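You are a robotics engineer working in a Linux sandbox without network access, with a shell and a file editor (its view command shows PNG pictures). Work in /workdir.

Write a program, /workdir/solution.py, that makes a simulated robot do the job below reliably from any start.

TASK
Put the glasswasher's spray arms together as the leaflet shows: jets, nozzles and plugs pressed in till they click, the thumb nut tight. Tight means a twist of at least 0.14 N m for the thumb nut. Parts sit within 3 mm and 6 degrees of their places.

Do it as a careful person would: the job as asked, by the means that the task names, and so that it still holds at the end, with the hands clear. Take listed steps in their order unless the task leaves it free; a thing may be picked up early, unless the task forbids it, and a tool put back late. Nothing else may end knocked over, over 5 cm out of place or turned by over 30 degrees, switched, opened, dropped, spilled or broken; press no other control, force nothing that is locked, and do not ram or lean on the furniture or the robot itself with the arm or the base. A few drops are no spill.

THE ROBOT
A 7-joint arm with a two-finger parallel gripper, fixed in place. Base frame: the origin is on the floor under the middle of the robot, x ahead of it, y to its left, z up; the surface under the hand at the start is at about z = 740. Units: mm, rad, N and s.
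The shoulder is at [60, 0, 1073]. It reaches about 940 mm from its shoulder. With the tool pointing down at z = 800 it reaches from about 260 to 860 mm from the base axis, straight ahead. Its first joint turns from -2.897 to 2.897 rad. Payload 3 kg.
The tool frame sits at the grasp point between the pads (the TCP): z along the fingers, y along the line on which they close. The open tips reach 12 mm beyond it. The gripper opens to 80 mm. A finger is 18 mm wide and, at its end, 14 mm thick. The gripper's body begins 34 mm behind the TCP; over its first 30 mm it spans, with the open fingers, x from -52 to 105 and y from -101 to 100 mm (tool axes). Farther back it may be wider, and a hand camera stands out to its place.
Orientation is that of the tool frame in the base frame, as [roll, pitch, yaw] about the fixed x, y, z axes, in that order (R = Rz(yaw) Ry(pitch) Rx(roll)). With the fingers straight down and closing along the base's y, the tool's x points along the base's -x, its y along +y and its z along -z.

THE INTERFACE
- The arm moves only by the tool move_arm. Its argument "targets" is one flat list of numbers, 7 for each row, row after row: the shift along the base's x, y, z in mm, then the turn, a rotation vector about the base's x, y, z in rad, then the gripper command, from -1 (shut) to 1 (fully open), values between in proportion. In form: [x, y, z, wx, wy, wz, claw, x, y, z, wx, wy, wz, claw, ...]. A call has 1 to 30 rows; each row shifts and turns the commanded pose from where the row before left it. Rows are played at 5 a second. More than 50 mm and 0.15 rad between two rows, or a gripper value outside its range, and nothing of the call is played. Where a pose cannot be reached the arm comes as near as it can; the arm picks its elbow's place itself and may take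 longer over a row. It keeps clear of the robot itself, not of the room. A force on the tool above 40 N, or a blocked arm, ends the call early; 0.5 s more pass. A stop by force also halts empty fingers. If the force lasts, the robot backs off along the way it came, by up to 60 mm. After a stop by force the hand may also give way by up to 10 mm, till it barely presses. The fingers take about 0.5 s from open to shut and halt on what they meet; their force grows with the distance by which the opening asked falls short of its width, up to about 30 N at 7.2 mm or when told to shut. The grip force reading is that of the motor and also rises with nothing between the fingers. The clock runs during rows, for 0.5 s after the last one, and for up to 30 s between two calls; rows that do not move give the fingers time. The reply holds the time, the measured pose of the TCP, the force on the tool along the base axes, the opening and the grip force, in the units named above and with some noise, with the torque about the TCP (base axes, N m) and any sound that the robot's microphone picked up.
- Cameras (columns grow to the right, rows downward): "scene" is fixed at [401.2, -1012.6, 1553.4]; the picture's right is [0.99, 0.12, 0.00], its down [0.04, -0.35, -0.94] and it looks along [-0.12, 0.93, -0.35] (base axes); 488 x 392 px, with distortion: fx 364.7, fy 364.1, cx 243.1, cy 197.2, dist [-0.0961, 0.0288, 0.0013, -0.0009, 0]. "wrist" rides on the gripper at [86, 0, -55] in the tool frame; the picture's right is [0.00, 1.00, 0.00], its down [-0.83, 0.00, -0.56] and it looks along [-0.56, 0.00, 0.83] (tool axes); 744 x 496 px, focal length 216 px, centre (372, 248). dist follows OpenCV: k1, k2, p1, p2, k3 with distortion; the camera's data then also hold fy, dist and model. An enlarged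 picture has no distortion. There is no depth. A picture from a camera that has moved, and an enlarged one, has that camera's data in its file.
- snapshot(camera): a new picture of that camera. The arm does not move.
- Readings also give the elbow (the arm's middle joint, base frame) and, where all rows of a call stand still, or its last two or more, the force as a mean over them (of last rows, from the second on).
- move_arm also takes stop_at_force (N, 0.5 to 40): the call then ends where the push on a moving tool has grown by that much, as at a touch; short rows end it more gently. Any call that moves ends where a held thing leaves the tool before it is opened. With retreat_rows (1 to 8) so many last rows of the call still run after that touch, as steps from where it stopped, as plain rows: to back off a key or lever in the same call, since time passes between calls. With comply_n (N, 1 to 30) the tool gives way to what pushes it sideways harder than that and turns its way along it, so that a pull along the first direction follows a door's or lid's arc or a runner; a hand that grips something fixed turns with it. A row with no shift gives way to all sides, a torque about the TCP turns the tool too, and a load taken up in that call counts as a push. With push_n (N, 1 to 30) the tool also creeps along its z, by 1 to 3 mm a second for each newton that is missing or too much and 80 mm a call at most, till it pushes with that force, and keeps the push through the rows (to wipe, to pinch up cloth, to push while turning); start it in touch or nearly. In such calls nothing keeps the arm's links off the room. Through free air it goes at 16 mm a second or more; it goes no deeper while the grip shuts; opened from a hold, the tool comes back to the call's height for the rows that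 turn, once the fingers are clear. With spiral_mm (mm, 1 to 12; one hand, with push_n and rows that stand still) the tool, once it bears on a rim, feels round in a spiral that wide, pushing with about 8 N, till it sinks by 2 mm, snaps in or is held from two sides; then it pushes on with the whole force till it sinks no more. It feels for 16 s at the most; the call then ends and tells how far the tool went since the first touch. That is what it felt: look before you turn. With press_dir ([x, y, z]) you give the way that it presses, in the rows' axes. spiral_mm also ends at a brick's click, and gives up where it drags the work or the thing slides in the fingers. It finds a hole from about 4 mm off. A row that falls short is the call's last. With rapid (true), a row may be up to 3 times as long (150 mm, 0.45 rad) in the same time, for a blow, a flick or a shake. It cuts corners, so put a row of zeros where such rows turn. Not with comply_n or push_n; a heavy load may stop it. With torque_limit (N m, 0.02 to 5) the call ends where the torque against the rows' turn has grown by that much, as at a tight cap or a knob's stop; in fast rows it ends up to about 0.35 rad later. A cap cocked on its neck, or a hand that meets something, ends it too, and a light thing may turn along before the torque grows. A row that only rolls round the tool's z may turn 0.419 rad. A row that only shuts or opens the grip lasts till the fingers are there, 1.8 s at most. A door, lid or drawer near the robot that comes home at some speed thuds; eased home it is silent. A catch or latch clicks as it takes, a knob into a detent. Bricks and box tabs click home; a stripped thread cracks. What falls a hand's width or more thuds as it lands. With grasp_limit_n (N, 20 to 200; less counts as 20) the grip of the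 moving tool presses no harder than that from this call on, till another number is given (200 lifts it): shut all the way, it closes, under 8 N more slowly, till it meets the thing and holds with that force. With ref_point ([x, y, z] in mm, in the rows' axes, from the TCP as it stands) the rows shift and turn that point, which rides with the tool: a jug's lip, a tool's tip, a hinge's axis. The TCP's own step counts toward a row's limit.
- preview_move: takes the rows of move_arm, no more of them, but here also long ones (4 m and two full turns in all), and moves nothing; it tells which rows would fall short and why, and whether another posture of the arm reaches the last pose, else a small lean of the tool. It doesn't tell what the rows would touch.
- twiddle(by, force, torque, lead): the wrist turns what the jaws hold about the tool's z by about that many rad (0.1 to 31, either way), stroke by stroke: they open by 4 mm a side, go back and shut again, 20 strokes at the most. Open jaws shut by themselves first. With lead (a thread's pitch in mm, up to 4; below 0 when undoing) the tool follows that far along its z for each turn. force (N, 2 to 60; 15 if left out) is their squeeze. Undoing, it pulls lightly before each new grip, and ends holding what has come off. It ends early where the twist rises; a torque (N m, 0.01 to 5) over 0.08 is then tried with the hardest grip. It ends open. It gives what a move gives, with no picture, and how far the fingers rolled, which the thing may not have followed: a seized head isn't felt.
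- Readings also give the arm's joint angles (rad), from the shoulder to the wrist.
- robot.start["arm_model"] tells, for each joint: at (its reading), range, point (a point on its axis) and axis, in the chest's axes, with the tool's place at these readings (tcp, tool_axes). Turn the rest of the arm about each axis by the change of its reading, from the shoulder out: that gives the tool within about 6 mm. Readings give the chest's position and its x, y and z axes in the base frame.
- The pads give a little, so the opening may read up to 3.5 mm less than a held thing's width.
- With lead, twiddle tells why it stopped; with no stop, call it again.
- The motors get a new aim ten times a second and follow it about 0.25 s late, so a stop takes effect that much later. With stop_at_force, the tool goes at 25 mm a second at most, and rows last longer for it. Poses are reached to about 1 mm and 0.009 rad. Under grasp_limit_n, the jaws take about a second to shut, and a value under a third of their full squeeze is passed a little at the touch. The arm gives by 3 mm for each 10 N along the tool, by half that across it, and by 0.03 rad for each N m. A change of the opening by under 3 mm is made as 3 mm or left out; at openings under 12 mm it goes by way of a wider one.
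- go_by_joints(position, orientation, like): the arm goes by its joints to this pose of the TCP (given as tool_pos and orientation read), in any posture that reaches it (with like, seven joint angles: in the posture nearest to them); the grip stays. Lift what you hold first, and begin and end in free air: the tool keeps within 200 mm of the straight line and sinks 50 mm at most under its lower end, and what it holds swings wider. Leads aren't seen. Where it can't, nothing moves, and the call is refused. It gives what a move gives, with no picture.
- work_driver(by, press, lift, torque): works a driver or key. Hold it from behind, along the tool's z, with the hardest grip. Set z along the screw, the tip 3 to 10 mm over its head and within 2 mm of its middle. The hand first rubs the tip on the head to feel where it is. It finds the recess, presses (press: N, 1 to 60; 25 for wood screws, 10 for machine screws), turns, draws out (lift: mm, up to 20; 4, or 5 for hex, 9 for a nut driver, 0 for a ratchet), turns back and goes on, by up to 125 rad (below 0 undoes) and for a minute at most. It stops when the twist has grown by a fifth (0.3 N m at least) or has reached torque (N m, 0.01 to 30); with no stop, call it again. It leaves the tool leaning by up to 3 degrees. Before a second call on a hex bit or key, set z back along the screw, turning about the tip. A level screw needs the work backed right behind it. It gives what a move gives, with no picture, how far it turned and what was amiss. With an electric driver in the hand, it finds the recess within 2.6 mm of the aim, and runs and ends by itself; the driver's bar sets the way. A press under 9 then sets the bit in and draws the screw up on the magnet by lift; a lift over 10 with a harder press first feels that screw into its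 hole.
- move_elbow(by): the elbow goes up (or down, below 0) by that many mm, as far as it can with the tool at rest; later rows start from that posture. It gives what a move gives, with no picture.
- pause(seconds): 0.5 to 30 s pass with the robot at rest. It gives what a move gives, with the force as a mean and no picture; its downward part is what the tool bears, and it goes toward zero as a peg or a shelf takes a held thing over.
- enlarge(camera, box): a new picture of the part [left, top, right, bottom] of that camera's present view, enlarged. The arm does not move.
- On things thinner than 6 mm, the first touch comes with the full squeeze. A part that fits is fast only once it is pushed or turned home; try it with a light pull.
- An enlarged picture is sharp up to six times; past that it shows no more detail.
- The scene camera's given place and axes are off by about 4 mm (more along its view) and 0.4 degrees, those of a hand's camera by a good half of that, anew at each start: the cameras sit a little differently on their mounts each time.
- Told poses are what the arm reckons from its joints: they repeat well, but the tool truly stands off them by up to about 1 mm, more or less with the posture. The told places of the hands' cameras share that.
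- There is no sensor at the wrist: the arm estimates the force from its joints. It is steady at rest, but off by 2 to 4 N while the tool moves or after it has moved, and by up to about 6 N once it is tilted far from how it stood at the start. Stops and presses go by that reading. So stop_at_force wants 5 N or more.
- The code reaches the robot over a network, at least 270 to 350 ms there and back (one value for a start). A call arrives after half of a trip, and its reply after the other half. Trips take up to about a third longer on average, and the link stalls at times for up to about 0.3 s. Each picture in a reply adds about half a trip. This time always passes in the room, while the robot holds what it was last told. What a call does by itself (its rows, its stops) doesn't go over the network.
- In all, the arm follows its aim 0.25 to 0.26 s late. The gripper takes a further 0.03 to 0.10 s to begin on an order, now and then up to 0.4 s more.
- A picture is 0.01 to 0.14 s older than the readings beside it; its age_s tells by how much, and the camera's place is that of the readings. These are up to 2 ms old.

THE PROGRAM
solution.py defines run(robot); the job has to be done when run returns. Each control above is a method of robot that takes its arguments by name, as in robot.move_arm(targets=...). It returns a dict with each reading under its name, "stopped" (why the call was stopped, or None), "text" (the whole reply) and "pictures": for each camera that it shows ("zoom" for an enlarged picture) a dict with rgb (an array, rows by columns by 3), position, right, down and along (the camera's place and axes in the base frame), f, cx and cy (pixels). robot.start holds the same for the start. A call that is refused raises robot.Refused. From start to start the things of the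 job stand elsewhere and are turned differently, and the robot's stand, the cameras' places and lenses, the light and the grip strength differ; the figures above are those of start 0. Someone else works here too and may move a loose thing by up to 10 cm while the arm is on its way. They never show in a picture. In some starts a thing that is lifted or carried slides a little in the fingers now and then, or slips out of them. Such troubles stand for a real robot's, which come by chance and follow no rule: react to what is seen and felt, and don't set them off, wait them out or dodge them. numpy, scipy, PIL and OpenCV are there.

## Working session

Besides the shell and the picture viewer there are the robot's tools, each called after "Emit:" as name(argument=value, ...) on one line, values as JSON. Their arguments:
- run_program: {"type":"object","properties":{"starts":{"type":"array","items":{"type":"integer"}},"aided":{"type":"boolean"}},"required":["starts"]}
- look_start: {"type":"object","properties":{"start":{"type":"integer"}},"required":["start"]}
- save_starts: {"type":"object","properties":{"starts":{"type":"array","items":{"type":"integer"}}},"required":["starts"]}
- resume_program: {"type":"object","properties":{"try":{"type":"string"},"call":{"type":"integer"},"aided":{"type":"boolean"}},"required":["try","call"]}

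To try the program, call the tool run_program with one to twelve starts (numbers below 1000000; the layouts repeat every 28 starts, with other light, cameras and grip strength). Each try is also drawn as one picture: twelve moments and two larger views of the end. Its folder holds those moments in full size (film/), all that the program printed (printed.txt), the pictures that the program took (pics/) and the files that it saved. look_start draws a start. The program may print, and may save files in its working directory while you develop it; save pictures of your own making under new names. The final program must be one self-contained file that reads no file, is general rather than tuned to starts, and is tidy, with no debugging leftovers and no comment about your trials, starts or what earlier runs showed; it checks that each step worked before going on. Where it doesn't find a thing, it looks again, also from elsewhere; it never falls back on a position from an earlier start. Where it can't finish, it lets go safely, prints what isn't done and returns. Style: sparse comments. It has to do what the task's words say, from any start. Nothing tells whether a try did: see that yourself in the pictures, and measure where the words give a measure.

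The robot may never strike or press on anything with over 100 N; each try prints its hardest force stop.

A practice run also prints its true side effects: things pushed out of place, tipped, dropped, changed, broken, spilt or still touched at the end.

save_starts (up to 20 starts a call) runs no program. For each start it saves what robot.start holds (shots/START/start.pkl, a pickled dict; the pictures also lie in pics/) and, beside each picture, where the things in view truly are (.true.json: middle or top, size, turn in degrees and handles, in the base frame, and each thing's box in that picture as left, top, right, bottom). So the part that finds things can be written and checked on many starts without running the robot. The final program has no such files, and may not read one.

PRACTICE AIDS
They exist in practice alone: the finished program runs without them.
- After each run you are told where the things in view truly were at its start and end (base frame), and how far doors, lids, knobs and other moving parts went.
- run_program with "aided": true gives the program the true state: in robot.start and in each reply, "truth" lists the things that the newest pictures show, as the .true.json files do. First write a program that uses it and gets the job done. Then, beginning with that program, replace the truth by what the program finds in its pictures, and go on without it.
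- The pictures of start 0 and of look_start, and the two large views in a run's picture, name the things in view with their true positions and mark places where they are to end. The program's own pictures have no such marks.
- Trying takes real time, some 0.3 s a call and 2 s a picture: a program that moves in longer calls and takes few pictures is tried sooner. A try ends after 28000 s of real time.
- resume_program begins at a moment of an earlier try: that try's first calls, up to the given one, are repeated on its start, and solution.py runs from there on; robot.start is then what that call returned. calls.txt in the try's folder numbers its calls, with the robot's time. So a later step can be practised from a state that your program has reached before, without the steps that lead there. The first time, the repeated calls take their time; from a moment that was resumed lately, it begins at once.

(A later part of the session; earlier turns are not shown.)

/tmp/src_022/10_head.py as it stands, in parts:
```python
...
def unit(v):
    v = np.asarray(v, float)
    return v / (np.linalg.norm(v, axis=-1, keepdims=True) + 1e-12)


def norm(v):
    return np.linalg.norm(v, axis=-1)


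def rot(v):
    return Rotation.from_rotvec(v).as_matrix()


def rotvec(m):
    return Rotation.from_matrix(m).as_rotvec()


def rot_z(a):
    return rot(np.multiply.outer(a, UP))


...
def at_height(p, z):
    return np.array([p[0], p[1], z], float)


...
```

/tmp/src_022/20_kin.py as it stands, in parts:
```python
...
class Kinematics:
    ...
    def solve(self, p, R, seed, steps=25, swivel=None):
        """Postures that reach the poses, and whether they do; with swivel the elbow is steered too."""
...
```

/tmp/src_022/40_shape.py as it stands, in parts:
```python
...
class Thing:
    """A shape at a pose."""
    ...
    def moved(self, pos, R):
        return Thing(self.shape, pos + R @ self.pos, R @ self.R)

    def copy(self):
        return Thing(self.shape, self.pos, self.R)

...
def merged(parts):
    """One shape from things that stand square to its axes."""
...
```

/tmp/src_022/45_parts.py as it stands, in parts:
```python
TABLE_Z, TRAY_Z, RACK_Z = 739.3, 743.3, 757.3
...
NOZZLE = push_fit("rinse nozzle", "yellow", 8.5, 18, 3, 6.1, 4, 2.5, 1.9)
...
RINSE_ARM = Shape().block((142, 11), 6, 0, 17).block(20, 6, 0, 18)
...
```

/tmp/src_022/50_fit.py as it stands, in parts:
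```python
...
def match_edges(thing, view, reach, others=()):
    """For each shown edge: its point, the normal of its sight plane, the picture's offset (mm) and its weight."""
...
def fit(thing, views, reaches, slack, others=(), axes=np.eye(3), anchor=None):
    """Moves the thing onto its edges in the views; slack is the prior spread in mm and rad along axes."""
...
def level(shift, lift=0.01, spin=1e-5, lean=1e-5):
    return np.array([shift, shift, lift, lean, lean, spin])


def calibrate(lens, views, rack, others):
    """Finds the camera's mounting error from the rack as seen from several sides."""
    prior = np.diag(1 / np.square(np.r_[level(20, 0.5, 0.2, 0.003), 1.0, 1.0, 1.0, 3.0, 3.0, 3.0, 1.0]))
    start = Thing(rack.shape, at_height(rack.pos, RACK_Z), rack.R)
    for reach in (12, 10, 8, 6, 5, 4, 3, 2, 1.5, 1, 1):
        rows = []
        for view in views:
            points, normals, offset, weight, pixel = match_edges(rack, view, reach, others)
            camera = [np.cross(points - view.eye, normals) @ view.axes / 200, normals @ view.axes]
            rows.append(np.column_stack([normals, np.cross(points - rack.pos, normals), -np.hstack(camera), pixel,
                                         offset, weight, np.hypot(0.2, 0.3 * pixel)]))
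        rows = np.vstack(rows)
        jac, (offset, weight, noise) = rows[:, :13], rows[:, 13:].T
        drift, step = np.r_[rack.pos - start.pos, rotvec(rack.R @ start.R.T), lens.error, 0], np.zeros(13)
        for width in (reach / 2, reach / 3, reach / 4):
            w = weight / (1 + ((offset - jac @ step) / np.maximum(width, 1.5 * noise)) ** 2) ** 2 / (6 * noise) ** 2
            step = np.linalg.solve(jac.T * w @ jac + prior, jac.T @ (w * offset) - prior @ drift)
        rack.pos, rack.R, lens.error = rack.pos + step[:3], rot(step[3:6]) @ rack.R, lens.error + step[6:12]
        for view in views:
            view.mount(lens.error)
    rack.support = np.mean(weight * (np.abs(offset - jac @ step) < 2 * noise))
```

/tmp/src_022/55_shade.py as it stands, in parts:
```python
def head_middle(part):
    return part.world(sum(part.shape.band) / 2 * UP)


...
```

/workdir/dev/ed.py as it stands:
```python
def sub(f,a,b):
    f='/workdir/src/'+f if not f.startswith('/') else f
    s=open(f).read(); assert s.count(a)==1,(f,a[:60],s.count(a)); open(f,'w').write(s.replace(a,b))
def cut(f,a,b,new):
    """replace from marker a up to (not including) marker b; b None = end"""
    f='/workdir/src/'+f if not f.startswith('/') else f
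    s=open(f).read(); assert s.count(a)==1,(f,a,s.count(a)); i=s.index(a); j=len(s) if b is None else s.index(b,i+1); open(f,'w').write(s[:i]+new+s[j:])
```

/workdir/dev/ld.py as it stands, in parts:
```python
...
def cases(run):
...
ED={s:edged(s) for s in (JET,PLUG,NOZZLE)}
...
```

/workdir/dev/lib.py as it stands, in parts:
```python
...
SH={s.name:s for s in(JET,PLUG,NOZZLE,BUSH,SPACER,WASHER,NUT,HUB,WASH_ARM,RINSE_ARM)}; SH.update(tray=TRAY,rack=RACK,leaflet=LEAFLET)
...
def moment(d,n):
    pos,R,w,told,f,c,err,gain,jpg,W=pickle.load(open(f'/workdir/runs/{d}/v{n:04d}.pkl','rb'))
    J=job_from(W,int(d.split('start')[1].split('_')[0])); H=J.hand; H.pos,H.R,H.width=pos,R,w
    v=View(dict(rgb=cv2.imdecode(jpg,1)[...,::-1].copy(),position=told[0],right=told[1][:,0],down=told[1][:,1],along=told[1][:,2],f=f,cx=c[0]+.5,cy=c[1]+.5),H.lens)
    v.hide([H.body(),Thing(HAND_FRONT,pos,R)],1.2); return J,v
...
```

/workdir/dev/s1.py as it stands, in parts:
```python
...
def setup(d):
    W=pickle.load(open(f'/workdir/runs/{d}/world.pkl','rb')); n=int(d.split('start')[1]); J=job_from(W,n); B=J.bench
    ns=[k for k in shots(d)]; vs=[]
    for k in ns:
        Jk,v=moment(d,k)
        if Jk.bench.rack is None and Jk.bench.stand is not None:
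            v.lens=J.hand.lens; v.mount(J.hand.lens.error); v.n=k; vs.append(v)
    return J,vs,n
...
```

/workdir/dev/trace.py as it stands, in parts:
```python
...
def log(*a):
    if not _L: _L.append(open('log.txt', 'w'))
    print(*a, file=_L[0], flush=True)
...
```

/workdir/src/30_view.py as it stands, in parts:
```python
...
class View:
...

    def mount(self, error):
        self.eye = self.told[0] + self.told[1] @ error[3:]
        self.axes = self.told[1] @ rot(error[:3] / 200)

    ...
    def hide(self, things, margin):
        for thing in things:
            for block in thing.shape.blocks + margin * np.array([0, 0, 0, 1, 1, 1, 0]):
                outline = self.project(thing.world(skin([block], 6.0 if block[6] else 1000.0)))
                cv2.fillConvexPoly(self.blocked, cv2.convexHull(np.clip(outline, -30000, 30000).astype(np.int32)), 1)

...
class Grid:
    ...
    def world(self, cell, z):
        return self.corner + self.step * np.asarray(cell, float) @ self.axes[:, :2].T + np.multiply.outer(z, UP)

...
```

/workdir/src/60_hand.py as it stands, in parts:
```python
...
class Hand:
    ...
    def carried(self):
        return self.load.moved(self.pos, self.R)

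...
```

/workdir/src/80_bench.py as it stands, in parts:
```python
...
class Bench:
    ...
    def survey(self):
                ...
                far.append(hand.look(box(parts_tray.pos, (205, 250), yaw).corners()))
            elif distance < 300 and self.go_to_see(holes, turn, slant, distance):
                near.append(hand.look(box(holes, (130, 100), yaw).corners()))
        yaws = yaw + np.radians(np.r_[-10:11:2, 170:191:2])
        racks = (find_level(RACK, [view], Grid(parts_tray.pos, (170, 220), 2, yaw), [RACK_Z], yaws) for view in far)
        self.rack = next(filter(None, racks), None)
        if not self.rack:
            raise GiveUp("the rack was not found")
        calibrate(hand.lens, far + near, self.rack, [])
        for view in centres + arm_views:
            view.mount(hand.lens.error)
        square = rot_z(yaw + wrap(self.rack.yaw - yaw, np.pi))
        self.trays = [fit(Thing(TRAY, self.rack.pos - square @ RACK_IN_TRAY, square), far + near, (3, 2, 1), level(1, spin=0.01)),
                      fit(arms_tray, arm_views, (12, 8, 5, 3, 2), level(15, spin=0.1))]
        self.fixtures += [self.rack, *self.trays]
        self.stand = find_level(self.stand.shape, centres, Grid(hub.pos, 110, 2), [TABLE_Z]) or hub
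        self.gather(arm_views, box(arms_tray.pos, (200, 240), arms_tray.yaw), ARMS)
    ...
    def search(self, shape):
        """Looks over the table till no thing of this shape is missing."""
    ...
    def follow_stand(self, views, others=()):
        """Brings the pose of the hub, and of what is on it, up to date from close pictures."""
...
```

```bash
cd /workdir; cp -r src /tmp/src_024; python3 - <<'E'
import sys; sys.path.insert(0,'dev')
from ed import *
cut('50_fit.py','def calibrate(',None,'''def calibrate(lens, views, rack):
    """Finds the camera's mounting error from the rack as seen from several sides, each with its own arm error."""
    shifts = np.zeros((len(views), 3))
    spread = np.r_[level(20, 0.5, 0.2, 0.003), 1.0, 1.0, 1.0, 3.0, 3.0, 3.0, 1.0, np.full(shifts.size, 0.7)]
    prior, start = np.diag(1 / np.square(spread)), Thing(rack.shape, at_height(rack.pos, RACK_Z), rack.R)
    for reach in (12, 10, 8, 6, 5, 4, 3, 2, 1.5, 1, 1):
        rows = []
        for view, own in zip(views, np.eye(len(views))):
            points, normals, offset, weight, pixel = match_edges(rack, view, reach)
            camera = [np.cross(points - view.eye, normals) @ view.axes / 200, normals @ view.axes]
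            rows.append(np.column_stack([offset, weight, np.hypot(0.2, 0.3 * pixel), normals, np.cross(points - rack.pos, normals),
                                         -np.hstack(camera), pixel, -np.kron(own, normals)]))
        rows = np.vstack(rows)
        (offset, weight, noise), jac = rows[:, :3].T, rows[:, 3:]
        drift = np.r_[rack.pos - start.pos, rotvec(rack.R @ start.R.T), lens.error, 0, shifts.ravel()]
        step = np.zeros(len(drift))
        for width in (reach / 2, reach / 3, reach / 4):
            w = weight / (1 + ((offset - jac @ step) / np.maximum(width, 1.5 * noise)) ** 2) ** 2 / (6 * noise) ** 2
            step = np.linalg.solve(jac.T * w @ jac + prior, jac.T @ (w * offset) - prior @ drift)
        rack.pos, rack.R, lens.error = rack.pos + step[:3], rot(step[3:6]) @ rack.R, lens.error + step[6:12]
        shifts += step[13:].reshape(-1, 3)
        for view, shift in zip(views, shifts):
            view.mount(lens.error, shift)
    rack.support = np.mean(weight * (np.abs(offset - jac @ step) < 2 * noise))


''')
sub('30_view.py','''    def mount(self, error):
        self.eye = self.told[0] + self.told[1] @ error[3:]''','''    def mount(self, error, shift=0.0):
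        self.eye = self.told[0] + self.told[1] @ error[3:] + shift''')
sub('80_bench.py','calibrate(hand.lens, far + near, self.rack, [])','calibrate(hand.lens, far + near, self.rack)')
E
cat > dev/c3.py <<'E'
import sys; sys.path.insert(0,'/workdir/dev')
from s1 import *
from ld import cases,ED
C=list(cases(sys.argv[1]))
for d in sorted({c.d for c in C}):
    J,vs,n=setup(d); old=J.hand.lens.error.copy(); L=J.hand.lens; L.error=np.zeros(6)
    for v in vs: v.mount(L.error)
    calibrate(L,vs,J.bench.rack); res=[[],[]]
    for c in C:
        sh=SH[c.name]
        if c.d!=d or not sh.profile or c.t or c.tilt>30: continue
        Jm,v=moment(d,c.looks[0]); H=Jm.hand; start=H.carried(); side=H.R[:,1]
        for e,r in zip((old,L.error),res):
            v.mount(e); ray=unit(head_middle(start)-v.eye); across=unit(np.cross(ray,side)); ax=np.column_stack([np.cross(side,across),side,across])
            t=max((fit(Thing(ED[sh],start.pos+s*side,start.R),[v],(3,2,1.2,.8,.6),[.1,1,2,.005,.005,.005],(),ax) for s in(0,1.3,-1.3)),key=lambda t:t.support)
            r.append([(t.pos-start.pos)@side,(t.pos-start.pos)@across,t.support])
    print(d[-2:],old,L.error,'s%.2f'%J.bench.rack.support,'side/across old',np.median(res[0],0),'new',np.median(res[1],0),'sd',np.std(res[1],0),flush=True)
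E
export OMP_NUM_THREADS=1; python3 dev/c3.py 024
```

```text
40 [-1.    1.92 -0.96  0.04 -0.16  3.88] [-0.94  1.01 -0.32  1.33 -0.35  5.07] s0.88 side/across old [-0.64  1.03  0.9 ] new [-0.01  0.43  0.94] sd [0.75 0.91 0.23]
41 [ 0.04  0.19  0.42 -1.49  0.57  4.39] [ 0.15  0.09  0.27 -1.24  0.67  4.75] s0.89 side/across old [0.16 0.43 0.97] new [0.37 0.32 0.95] sd [0.72 0.22 0.02]
42 [-0.05 -0.48  0.1  -1.24 -4.57  2.28] [ 0.12 -0.52  0.04 -1.12 -4.29  2.57] s0.90 side/across old [-0.36  0.19  0.94] new [-0.28  0.24  0.94] sd [0.52 0.58 0.04]
43 [ 0.25  0.82 -1.23  0.61 -1.69 -2.42] [ 0.19  0.58 -0.44  0.68 -1.79 -2.31] s0.90 side/across old [1.66 1.09 0.94] new [1.52 0.99 0.92] sd [0.85 0.59 0.13]
44 [ 0.89  0.84 -0.27  0.17  0.01  0.82] [ 0.52  0.61 -0.1   0.46 -0.65  0.66] s0.92 side/across old [-0.38  0.31  0.96] new [-0.27 -0.07  0.96] sd [0.37 0.28 0.07]
45 [ 0.31  0.02  0.38  1.4  -0.97 -0.5 ] [ 0.35  0.07  0.24  1.36 -0.98 -0.17] s0.86 side/across old [-0.63  0.11  0.96] new [-0.6  -0.05  0.96] sd [0.38 0.76 0.05]
46 [ 0.82 -0.11 -0.76  0.97 -0.34 -1.42] [ 0.56 -0.27 -0.48  1.13 -0.66 -1.88] s0.91 side/across old [0.33 0.15 0.97] new [0.19 0.1  0.96] sd [0.7  0.77 0.09]
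47 [-0.43  0.57  1.61 -1.22  1.07  0.95] [-0.26  0.56  0.89 -0.85  1.3   1.3 ] s0.87 side/across old [0.16 0.87 0.95] new [0.72 0.88 0.95] sd [0.52 0.93 0.03]
48 [ 0.15  0.43  0.41 -1.81  0.13 -3.19] [ 0.49  0.47  0.43 -1.99  0.4  -2.18] s0.89 side/across old [-0.55  0.18  0.94] new [-0.71 -0.17  0.97] sd [0.58 0.45 0.11]
49 [-0.7   0.87  0.85 -0.67 -1.83 -4.03] [-0.36  0.75  0.61 -0.29 -1.12 -3.51] s0.82 side/across old [-0.14  0.24  0.96] new [0.17 0.61 0.97] sd [0.32 0.79 0.03]
50 [-0.74  0.02 -0.16 -1.74  1.47  1.31] [-0.76 -0.02 -0.05 -1.68  1.47  1.18] s0.86 side/across old [-0.47  0.08  0.97] new [-0.49  0.12  0.98] sd [0.59 0.32 0.02]
51 [ 0.01  0.5   0.29 -0.71  0.4   1.02] [-0.03  0.29  0.13 -0.27  0.29  1.15] s0.90 side/across old [-0.99  0.18  0.96] new [-0.62  0.06  0.96] sd [0.44 0.49 0.06]
```

```bash
cd /workdir; cat > dev/rk.py <<'E'
import sys,re; sys.path.insert(0,'/workdir/dev')
from ld import *
PIVOT=np.array([0,0,97.])
for d in sorted(glob.glob(f'/workdir/runs/{sys.argv[1]}_start*')):
    d=d.split('/')[-1]; cur=None; out=[]
    for l in open(f'/workdir/runs/{d}/log.txt'):
        m=re.search(r'next_plan: ===== clock [\d.]+ ([a-z ]+) \[.*seat (\[[^\]]*\]|None)',l)
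        if m: cur=(m[1],m[2]); k=0
        m=re.search(r'\[(\d+)\] look_past_load',l)
        if m and cur[0]=='rinse nozzle' and cur[1]!='None':
            k+=1
            if k>1: continue
            J,v=moment(d,int(m[1])); B=J.bench; v.hide([J.hand.carried()],2.5); y=float(cur[1][1:-1].split()[1])
            sh=merged([p.moved(-PIVOT,np.eye(3)) for p in B.mounted if p.shape in(RINSE_ARM,NOZZLE)]); T=[]
            for turn in (0,.05,-.05,.1,-.1):
                for rock in (0,.06,-.06):
                    t=Thing(sh,B.stand.world(PIVOT),rot_z(B.stand.yaw+turn)@rot([rock,0,0])); T.append(fit(t,[v],(5,3,2,1.5,1,.8),[1.5,1.5,.5,.04,.01,.1],(),t.R))
            t=max(T,key=lambda t:t.support); s0=B.stand.copy(); ok=B.follow_stand([v]); hole=np.array([0,y,105.])
            out.append(f"{y:.0f}{[round(p.pos[1]) for p in B.mounted if p.shape is NOZZLE]} rock {t.R[2,1]*125:.1f} s{t.support:.2f}/{B.stand.support*ok:.2f} dxy {norm((t.world(hole-PIVOT)-B.stand.world(hole))[:2]):.1f}")
    print(d[-2:],' | '.join(out),flush=True)
E
export OMP_NUM_THREADS=1; python3 dev/rk.py 024
```

```text
40 -65[] rock -2.0 s0.86/0.78 dxy 0.9 | 65[-65] rock -0.9 s0.92/0.67 dxy 1.3 | -125[-65, 65] rock 3.0 s0.97/0.64 dxy 1.2 | 125[-65, 65, -125] rock 16.5 s0.64/0.00 dxy 5.5 | 125[-65, 65, -125] rock 14.1 s0.50/0.00 dxy 7.6 | 125[-65, 65, -125] rock 13.4 s0.62/0.44 dxy 6.5
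41 -65[] rock -2.7 s0.88/0.76 dxy 0.5 | 65[-65] rock -0.6 s1.00/0.86 dxy 0.3 | -125[-65, 65] rock 1.9 s0.97/0.64 dxy 0.7 | 125[-65, 65, -125] rock 16.7 s0.70/0.53 dxy 9.2
42 
43 -125[] rock 1.8 s0.92/0.87 dxy 0.8 | -65[-125] rock -0.1 s0.59/0.56 dxy 2.7 | 65[-125, -65] rock -1.4 s0.91/0.72 dxy 0.5 | 65[-125, -65] rock -1.0 s0.93/0.65 dxy 0.8 | 125[-125, -65, 65] rock -0.6 s0.97/0.83 dxy 0.1
44 65[] rock -1.5 s0.95/0.80 dxy 0.5 | 125[65] rock 0.2 s0.95/0.65 dxy 0.1 | -65[65, 125] rock -14.6 s0.65/0.51 dxy 4.3 | -125[65, 125, -65] rock -0.0 s0.89/0.67 dxy 0.1
45 65[] rock -3.4 s0.92/0.76 dxy 0.6 | -65[65] rock 2.7 s0.98/0.70 dxy 0.3 | 125[65, -65] rock -2.2 s0.85/0.72 dxy 1.0 | -125[65, -65, 125] rock 0.2 s0.94/0.66 dxy 0.5
46 65[] rock 6.2 s0.86/0.67 dxy 0.7 | -65[65] rock 0.8 s0.96/0.72 dxy 1.1 | -125[65, -65] rock 0.4 s0.97/0.71 dxy 0.1 | 125[65, -65, -125] rock 17.5 s0.71/0.48 dxy 7.9
47 65[] rock -2.4 s0.92/0.70 dxy 0.5 | -65[65] rock -4.7 s0.94/0.72 dxy 0.7 | 125[65, -65] rock 0.4 s0.90/0.87 dxy 0.1 | 125[65, -65] rock 1.2 s0.80/0.82 dxy 0.3 | -125[65, -65, 125] rock -19.6 s0.88/0.52 dxy 6.0
48 -65[] rock 0.4 s0.89/0.78 dxy 0.1 | 65[-65] rock 4.9 s0.90/0.67 dxy 0.6 | 125[-65, 65] rock 0.1 s0.97/0.90 dxy 0.1 | -125[-65, 65, 125] rock 1.8 s0.96/0.73 dxy 1.0
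49 65[] rock 0.7 s0.91/0.79 dxy 0.3 | -65[65] rock -0.5 s0.80/0.63 dxy 0.0 | -125[65, -65] rock -0.5 s0.79/0.67 dxy 0.0 | 125[65, -65, -125] rock 0.5 s0.93/0.71 dxy 0.6
50 65[] rock 1.0 s0.90/0.79 dxy 0.2 | -65[65] rock -1.6 s0.96/0.72 dxy 0.6 | 125[65, -65] rock -1.0 s0.96/0.73 dxy 0.7 | -125[65, -65, 125] rock -20.5 s0.77/0.42 dxy 14.6 | -125[65, -65, 125] rock 0.9 s0.94/0.96 dxy 0.1
51 -65[] rock -2.2 s0.90/0.58 dxy 1.1 | 65[-65] rock -1.3 s0.84/0.77 dxy 0.2 | -125[-65, 65] rock 1.9 s0.93/0.60 dxy 0.7 | 125[-65, 65, -125] rock 1.9 s0.50/0.48 dxy 0.9
```

```bash
cd /workdir; sed -e "s/cur\[0\]=='rinse nozzle'/cur[0] in('thrust washer','thumb nut')/; s/for rock in (0,.06,-.06)/for rock in (0,.07,-.07,.14,-.14)/; s/\[1.5,1.5,.5,.04/[1.5,1.5,1.5,.04/; s/ dxy / dz {(t.pos-B.stand.world(PIVOT))[2]:.1f} dxy /" dev/rk.py > dev/rk2.py; export OMP_NUM_THREADS=1; python3 dev/rk2.py 024; for s in 41 46 48; do n=$(grep "press_home: True rinse nozzle" runs/024_start$s/log.txt | sed -n 3p | sed 's/^\[\([0-9]*\)\].*/\1/'); awk -v a=$((n-14)) -v b=$n '{k=substr($1,2)+0} k>=a && k<=b' runs/024_start$s/full.txt | cut -c1-100; echo; done
```

```text
40 
41 0[-65, 65, -125, 125] rock 1.2 s0.92/0.71 dz 0.1 dxy 0.1 | 0[-65, 65, -125, 125] rock -1.2 s0.88/0.75 dz -0.2 dxy 0.2
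42 
43 0[-125, -65, 65, 125] rock 0.4 s0.96/0.78 dz -0.0 dxy 0.1 | 0[-125, -65, 65, 125] rock -1.3 s0.90/0.76 dz -1.2 dxy 0.6
44 0[65, 125, -65, -125] rock 0.4 s0.96/0.77 dz -0.0 dxy 0.0 | 0[65, 125, -65, -125] rock -0.0 s0.93/0.78 dz 0.1 dxy 0.1
45 0[65, -65, 125, -125] rock 0.3 s0.98/0.75 dz 0.3 dxy 0.0 | 0[65, -65, 125, -125] rock 0.2 s0.91/0.73 dz 0.5 dxy 0.3
46 0[65, -65, -125, 125] rock 0.3 s0.96/0.80 dz 0.0 dxy 0.1 | 0[65, -65, -125, 125] rock -0.5 s0.91/0.79 dz -0.1 dxy 0.3
47 0[65, -65, 125, -125] rock -3.6 s0.96/0.73 dz -0.7 dxy 0.2 | 0[65, -65, 125, -125] rock -5.8 s0.91/0.72 dz -1.1 dxy 0.3
48 0[-65, 65, 125, -125] rock -0.4 s0.99/0.79 dz -0.2 dxy 0.1 | 0[-65, 65, 125, -125] rock 0.5 s0.91/0.77 dz 0.3 dxy 0.2
49 0[65, -65, -125, 125] rock 0.5 s0.97/0.76 dz 0.1 dxy 0.1 | 0[65, -65, -125, 125] rock 0.5 s0.92/0.76 dz 0.1 dxy 0.5
50 0[65, -65, 125, -125] rock -2.3 s0.98/0.74 dz -0.1 dxy 0.1 | 0[65, -65, 125, -125] rock 0.3 s0.92/0.80 dz -0.1 dxy 0.2
51 0[-65, 65, -125, 125] rock -1.0 s0.94/0.73 dz -0.0 dxy 0.1 | 0[-65, 65, -125, 125] rock -0.8 s0.88/0.73 dz -0.3 dxy 0.2
[588] 1125.4 [ 62.8 574.2 865.6] F[ 0.6 -1.8  4.8] M[0.07 0.   0.09] w0.0 
[589] 1126.6 [ 62.6 573.9 863.5] F[ 0.9 -1.5  7.2] M[0.01 0.   0.09] w0.0 
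[590] 1127.8 [ 62.8 574.4 861.8] F[ 1.2 -2.3  8.4] M[0.02 0.14 0.  ] w0.0 
[591] 1129.0 [ 63.  574.4 860.2] F[ 2.5 -2.9  9.3] M[ 0.08  0.15 -0.03] w0.0 
[592] 1130.3 [ 62.8 574.1 858.7] F[ 3.  -2.  10.5] M[0.11 0.12 0.  ] w0.0 
[593] 1131.5 [ 62.7 574.3 857.5] F[ 1.4 -2.6 12.9] M[ 0.09  0.17 -0.05] w0.0 
[594] 1132.7 [ 63.  574.3 856.3] F[ 2.3 -3.5 15. ] M[ 0.17 -0.09 -0.04] w0.0 
[595] 1134.0 [ 63.5 574.3 854.9] F[ 1.1 -5.6 16.5] M[ 0.18  0.02 -0.05] w0.0 
[596] 1135.2 [ 63.7 574.  853.6] F[ 2.6 -3.7 17.1] M[ 0.07 -0.04  0.  ] w0.0 
[597] 1136.4 [ 64.3 574.1 852.1] F[ 1.4 -4.1 17.8] M[ 0.07  0.06 -0.09] w0.0 
[598] 1137.6 [ 64.1 573.7 850.8] F[ 1.7 -4.3 19.1] M[-0.07  0.09 -0.01] w0.0 
[599] 1138.8 [ 64.2 573.5 849.4] F[ 1.7 -5.2 21.1] M[-0.02  0.17  0.02] w0.0 
[600] 1140.1 [ 64.3 573.6 848. ] F[ 2.4 -4.8 22.1] M[-0.08  0.19 -0.05] w0.0 
[601] 1143.1 [ 63.  572.  869.1] F[ 1.1 -0.8  0.1] M[ 0.03  0.14 -0.19] w0.0 
[602] 1144.3 [ 62.8 571.8 908.8] F[ 0.4 -1.1 -1.1] M[ 0.08  0.15 -0.14] w0.0 

[682] 1336.9 [410.1 328.9 864.8] F[-0.7 -1.1  7.1] M[-0.01 -0.36 -0.05] w0.0 
[683] 1338.2 [410.1 328.9 862.5] F[-1.5 -1.8  9. ] M[ 0.   -0.29 -0.03] w0.0 
[684] 1339.5 [409.9 328.6 861.1] F[-0.9 -1.8  9.2] M[ 0.03 -0.3  -0.07] w0.0 
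[685] 1340.7 [409.9 328.6 859.6] F[-0.8 -1.7 10.1] M[ 0.07 -0.3  -0.13] w0.0 
[686] 1342.0 [410.2 329.  858. ] F[-0.7 -2.1 11.5] M[ 0.16 -0.32 -0.02] w0.0 
[687] 1343.3 [410.6 329.  856.6] F[ 0.2 -3.8 13.2] M[ 0.27 -0.37 -0.02] w0.0 
[688] 1344.5 [411.2 329.1 855.5] F[-1.  -3.6 14.2] M[ 0.29 -0.36 -0.01] w0.0 
[689] 1345.7 [411.4 329.  854.2] F[ 0.4 -4.  15.2] M[ 0.2  -0.39  0.  ] w0.0 
[690] 1346.9 [411.6 328.9 853.1] F[-1.3 -4.1 17.7] M[ 0.35 -0.33 -0.02] w0.0 
[691] 1348.2 [410.9 328.1 851.8] F[-0.8 -2.6 19.3] M[ 0.22 -0.23 -0.06] w0.0 
[692] 1349.3 [411.9 328.6 850.1] F[-0.7 -4.6 21.5] M[ 0.13 -0.02  0.04] w0.0 
[693] 1350.5 [411.4 328.2 848.8] F[ 0.5 -3.  21. ] M[ 0.11 -0.14 -0.01] w0.0 
[694] 1351.8 [411.4 328.  847.4] F[ 0.9 -2.5 21.4] M[ 0.06 -0.15 -0.05] w0.0 
[695] 1354.8 [409.4 327.7 867.7] F[-2.2  0.1  1.1] M[ 0.2  -0.4  -0.37] w0.0 
[696] 1356.0 [408.1 327.4 907.7] F[-2.   0.8  0.3] M[ 0.01 -0.31 -0.14] w0.0 

[543] 983.7 [-50.1 758.1 875.5] F[0.6 1.1 1.4] M[-0.2   0.14  0.23] w0.0 
[544] 984.9 [-49.8 758.6 872.9] F[0.3 0.5 2.4] M[0.04 0.15 0.14] w0.0 
[545] 986.2 [-49.6 758.9 869.5] F[ 0.  -0.2  3.4] M[0.07 0.01 0.11] w0.0 
[546] 987.4 [-49.6 758.8 867.4] F[-0.9  0.3  3.9] M[-0.01 -0.11  0.07] w0.0 
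[547] 988.6 [-49.7 758.5 866.1] F[-1.4  1.7  5.2] M[-0.1   0.    0.14] w0.0 
[548] 989.8 [-49.9 759.6 864.3] F[-0.6  0.3  8.1] M[ 0.01 -0.1   0.13] w0.0 
[549] 991.1 [-49.3 759.7 862.7] F[-0.7 -0.3 10.3] M[0.02 0.01 0.13] w0.0 
[550] 992.3 [-49.4 760.  860.9] F[-2.   0.9 11.8] M[-0.07 -0.12  0.1 ] w0.0 
[551] 993.5 [-49.2 760.4 859.4] F[-0.4 -0.7 12.4] M[0.02 0.   0.03] w0.0 
[552] 994.7 [-49.3 760.  858.5] F[-1.   0.3 12.9] M[ 0.02 -0.03  0.02] w0.0 
[553] 996.0 [-49.1 760.2 857.1] F[-1.  -0.1 13.6] M[0.1 0.  0. ] w0.0 
[554] 997.2 [-49.5 760.3 855.7] F[ 0.5  0.7 14.1] M[ 0.07 -0.03  0.04] w0.0 
[555] 998.5 [-49.7 760.1 854.5] F[-0.6  3.9 16. ] M[-0.02  0.15  0.08] w0.0 
[556] 1001.1 [-48.  758.3 869.6] F[-1.   0.3 -0.7] M[-0.05 -0.04  0.  ] w0.0 
[557] 1002.3 [-48.5 757.8 908.9] F[0.5 0.8 0.3] M[-0.16  0.02  0.04] w0.0 
```

```bash
cd /workdir && wc -l src/*.py && cat src/10_head.py src/20_kin.py src/30_view.py
```

```text
   67 src/10_head.py
   79 src/20_kin.py
  104 src/30_view.py
  151 src/40_shape.py
   86 src/45_parts.py
   96 src/50_fit.py
  108 src/55_shade.py
  162 src/60_hand.py
  198 src/70_find.py
  151 src/75_plan.py
  206 src/80_bench.py
  151 src/85_choose.py
  346 src/90_job.py
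 1905 total
"""Assembles the glasswasher's spray arms with the wrist camera and the gripper."""
import itertools
from types import SimpleNamespace

import cv2
import numpy as np
from scipy import ndimage
from scipy.spatial.transform import Rotation

UP = np.array([0.0, 0.0, 1.0])
CAMERA_AT = np.array([86.0, 0.0, -55.0])
CAMERA_AXES = np.array([[0.0, -0.829, -0.559], [1.0, 0.0, 0.0], [0.0, -0.559, 0.829]])


def unit(v):
    v = np.asarray(v, float)
    return v / (np.linalg.norm(v, axis=-1, keepdims=True) + 1e-12)


def norm(v):
    return np.linalg.norm(v, axis=-1)


def rot(v):
    return Rotation.from_rotvec(v).as_matrix()


def rotvec(m):
    return Rotation.from_matrix(m).as_rotvec()


def rot_z(a):
    return rot(np.multiply.outer(a, UP))


def heading(a):
    return np.stack([np.cos(a), np.sin(a), 0 * np.asarray(a, float)], -1)


def bearing(v):
    v = np.asarray(v)
    return np.arctan2(v[..., 1], v[..., 0])


def wrap(a, period=2 * np.pi):
    return (a + period / 2) % period - period / 2


def at_height(p, z):
    return np.array([p[0], p[1], z], float)


def frame_about(axis):
    side = unit(np.cross(axis, UP if abs(axis[2]) < 0.9 else [1.0, 0.0, 0.0]))
    return np.column_stack([side, np.cross(axis, side), axis])


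def turn_onto(a, b):
    """The least rotation that takes the direction a to b."""
    return rot(unit(np.cross(a, b)) * np.arccos(np.clip(a @ b, -1, 1)))


def tool_frame(yaw, tilt=0.0):
    """Fingers down with the camera facing yaw; a positive tilt raises the camera."""
    return rot_z(yaw) @ rot(np.multiply.outer(tilt, [0.0, 1.0, 0.0])) @ np.diag([-1.0, 1.0, -1.0])


MAST, HEAD = np.array([-174.0, 186.0]), np.array([-115.0, 175.0, 1550.0])


class Kinematics:
    """Forward and inverse kinematics of the arm, for many postures at once."""

    def __init__(self, start):
        model = start["arm_model"]
        axes, origin = np.array(start["chest axes"]).T, np.array(start["chest position"])
        self.points = np.array(model["point"]) @ axes.T + origin
        self.axes = unit(np.array(model["axis"]) @ axes.T)
        self.tcp = axes @ model["tcp"] + origin
        self.tool = Rotation.from_matrix(axes @ np.array(model["tool_axes"]).T).as_matrix()
        self.zero = np.array(model["at"])
        self.low, self.high = np.array(model["range"]).T
        self.cross = np.cross(np.eye(3), self.axes[:, None, :])
        self.shoulder = self.points[0]

    def forward(self, q):
        d = (np.atleast_2d(q) - self.zero)[..., None, None]
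        turns = np.eye(3) + np.sin(d) * self.cross + (1 - np.cos(d)) * (self.cross @ self.cross)
        R, t = np.broadcast_to(np.eye(3), (len(d), 3, 3)), np.zeros((len(d), 3))
        points, axes = [], []
        for i in range(7):
            points.append(R @ self.points[i] + t)
            axes.append(R @ self.axes[i])
            R = R @ turns[:, i]
            t = points[-1] - R @ self.points[i]
        return R @ self.tcp + t, R @ self.tool, np.stack(points, 1), np.stack(axes, 1)

    def linearise(self, q, p, R):
        here, frame, points, axes = self.forward(q)
        jac = np.concatenate([np.cross(axes, here[:, None] - points) / 400, axes], 2)
        return np.hstack([(p - here) / 400, rotvec(R @ frame.transpose(0, 2, 1))]), jac

    def solve(self, p, R, seed, steps=25, swivel=None):
        """Postures that reach the poses, and whether they do; with swivel the elbow is steered too."""
        q = np.array(np.broadcast_to(seed, (len(p), 7)))
        for k in range(steps):
            error, jac = self.linearise(q, p, R)
            flat = jac.transpose(0, 2, 1)
            inverse = jac @ np.linalg.inv(flat @ jac + (2e-3 if k < steps - 4 else 2e-4) * np.eye(6))
            move = inverse @ error[..., None]
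            if swivel is not None and k < steps - 4:
                pull = np.maximum(self.low + 0.5 - q, 0) - np.maximum(q - self.high + 0.5, 0)
                pull[:, 2] -= 0.5 * (q[:, 2] - swivel)
                move += 0.5 * (np.eye(7) - inverse @ flat) @ pull[..., None]
            move = move[..., 0]
            move /= np.maximum(1, np.abs(move).max(1, keepdims=True) / 0.5)
            q = np.clip(q + move, self.low + 0.03, self.high - 0.03)
        return q, norm(self.linearise(q, p, R)[0]) < 0.004

    def postures(self, p, R):
        """Elbow-up postures for the poses."""
        azimuth = bearing(p - self.shoulder)
        side = R[:, :, 1]
        spin = wrap(bearing(side) - np.pi / 2 - azimuth - 0.78) + 0.78
        seed = np.tile([0.0, 0.3, 0.0, 1.8, 0.0, 1.0, 0.0], (len(p), 1))
        seed[:, 0], seed[:, 6] = azimuth, np.clip(-spin, self.low[6] + 0.2, self.high[6] - 0.2)
        q, reached = self.solve(p, R, seed, swivel=0.0)
        for swivel in (0.35, 0.7, 1.05):
            tight = reached & (self.own_room(q) < 15)
            if tight.any():
                q[tight], reached[tight] = self.solve(p[tight], R[tight], q[tight], swivel=swivel)
        return q, reached & (self.own_room(q) > 0)

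    def own_room(self, q):
        """Spare distance from the forearm to the robot's mast and head."""
        joints = self.forward(q)[2]
        limb = np.linspace(joints[:, 3], joints[:, 5], 8, axis=1)
        return np.minimum(norm(limb[..., :2] - MAST) - 110, norm(limb - HEAD) - 210).min(1)

    def ease(self, q):
        """Room to the nearest joint limit, and distance from a singular posture."""
        jac = self.linearise(q, np.zeros(3), np.eye(3))[1]
        room = np.minimum(q - self.low, self.high - q).min(1)
        return room, np.linalg.svd(jac, compute_uv=False)[:, -1]


class Lens:
    """What is learned about the wrist camera: its colour cast and its mounting error."""

    def __init__(self):
        self.gain = np.ones(3, np.float32)
        self.error = np.zeros(6)


class View:
    """A wrist picture with its calibrated geometry and its colour maps."""

    def __init__(self, picture, lens):
        self.lens, self.raw, self.maps = lens, np.asarray(picture["rgb"]), {}
        told = np.column_stack([picture["right"], picture["down"], picture["along"]])
        self.told = np.array(picture["position"], float), Rotation.from_matrix(told).as_matrix()
        self.f, self.centre = picture["f"], np.array([picture["cx"], picture["cy"]]) - 0.5
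        self.size = np.array(self.raw.shape[1::-1])
        self.blocked = np.zeros(self.raw.shape[:2], np.uint8)
        self.mount(lens.error)

    def mount(self, error, shift=0.0):
        self.eye = self.told[0] + self.told[1] @ error[3:] + shift
        self.axes = self.told[1] @ rot(error[:3] / 200)

    def depth(self, points):
        return (points - self.eye) @ self.axes[:, 2]

    def project(self, points):
        local = (points - self.eye) @ self.axes
        return self.centre + self.f * local[..., :2] / np.maximum(local[..., 2:], 1.0)

    def sees(self, points):
        uv = self.project(points)
        inside = ((uv > 2) & (uv < self.size - 3)).all(-1)
        cell = np.clip(uv, 0, self.size - 1).astype(int)
        return inside & (self.blocked[cell[..., 1], cell[..., 0]] == 0)

    def hide(self, things, margin):
        for thing in things:
            for block in thing.shape.blocks + margin * np.array([0, 0, 0, 1, 1, 1, 0]):
                outline = self.project(thing.world(skin([block], 6.0 if block[6] else 1000.0)))
                cv2.fillConvexPoly(self.blocked, cv2.convexHull(np.clip(outline, -30000, 30000).astype(np.int32)), 1)

    def map(self, name):
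        if name not in self.maps:
            if name == "rgb":
                gain = self.lens.gain
                self.maps[name] = cv2.GaussianBlur(np.minimum(self.raw * gain, 255 * gain.min()), (0, 0), 0.8)
            elif name == "free":
                self.maps[name] = (self.blocked == 0).astype(np.float32)
            else:
                self.maps[name] = COLOUR_MAPS[name](*np.moveaxis(self.map("rgb"), -1, 0)).astype(np.float32)
        return self.maps[name]

    def sample(self, name, uv):
        flat = np.reshape(uv, (-1, 2)).T[::-1]
        image = np.atleast_3d(self.map(name))
        values = [ndimage.map_coordinates(image[..., k], flat, order=1, mode="nearest") for k in range(image.shape[2])]
        return np.stack(values, -1).reshape(uv.shape[:-1] + (-1,))

    def flatten(self, name, grid, z):
        """The named map as it lies on the level plane z."""
        plane = np.column_stack([grid.step * grid.axes[:, 0], grid.step * grid.axes[:, 1],
                                 at_height(grid.corner, z) - self.eye])
        inner = np.array([[self.f, 0, self.centre[0]], [0, self.f, self.centre[1]], [0, 0, 1]])
        flat = cv2.warpPerspective(self.map(name), inner @ self.axes.T @ plane, grid.shape[::-1],
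                                   flags=cv2.INTER_LINEAR | cv2.WARP_INVERSE_MAP)
        along = self.axes[:, 2] @ plane
        behind = along[0] * np.arange(grid.shape[1]) + along[1] * np.arange(grid.shape[0])[:, None] + along[2] < 1
        flat[behind] = 0
        return flat


class Grid:
    """A level raster round a middle, for flattened pictures."""

    def __init__(self, middle, half, step, yaw=0.0):
        half = np.broadcast_to(half, 2)
        self.step, self.axes, self.yaw = step, rot_z(yaw), yaw
        self.corner = at_height(middle, 0) - self.axes[:, :2] @ half
        self.shape = tuple(int(2 * h / step) + 1 for h in half[::-1])

    def world(self, cell, z):
        return self.corner + self.step * np.asarray(cell, float) @ self.axes[:, :2].T + np.multiply.outer(z, UP)

    def cell(self, points):
        return (points - self.corner) @ self.axes[:, :2] / self.step


def ramp(x, low, high):
    return np.clip((x - low) / (high - low), 0, 1)


COLOUR_MAPS = {
    "grey": lambda r, g, b: (r + g + b) / 3,
    "white": lambda r, g, b: ramp(np.minimum(np.minimum(r, g), b), 0.55, 0.85),
    "black": lambda r, g, b: ramp(np.maximum(np.maximum(r, g), b), 0.85, 0.6) * ramp(np.ptp([r, g, b], axis=0) / (g + 0.2), 0.22, 0.12),
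    "green": lambda r, g, b: ramp((g - r) / (g + 0.1), 0.12, 0.28) * ramp((g - b) / (g + 0.1), 0.0, 0.1),
    "blue": lambda r, g, b: np.maximum(b - np.maximum(r, g), 0) * 3,
    "red": lambda r, g, b: np.maximum(r - g - np.abs(g - b) - 0.03, 0) * 2,
    "yellow": lambda r, g, b: np.maximum(np.minimum(r, g) - b - 0.2 * np.maximum(r - g, 0) - 0.03, 0) * 2.5,
}
```

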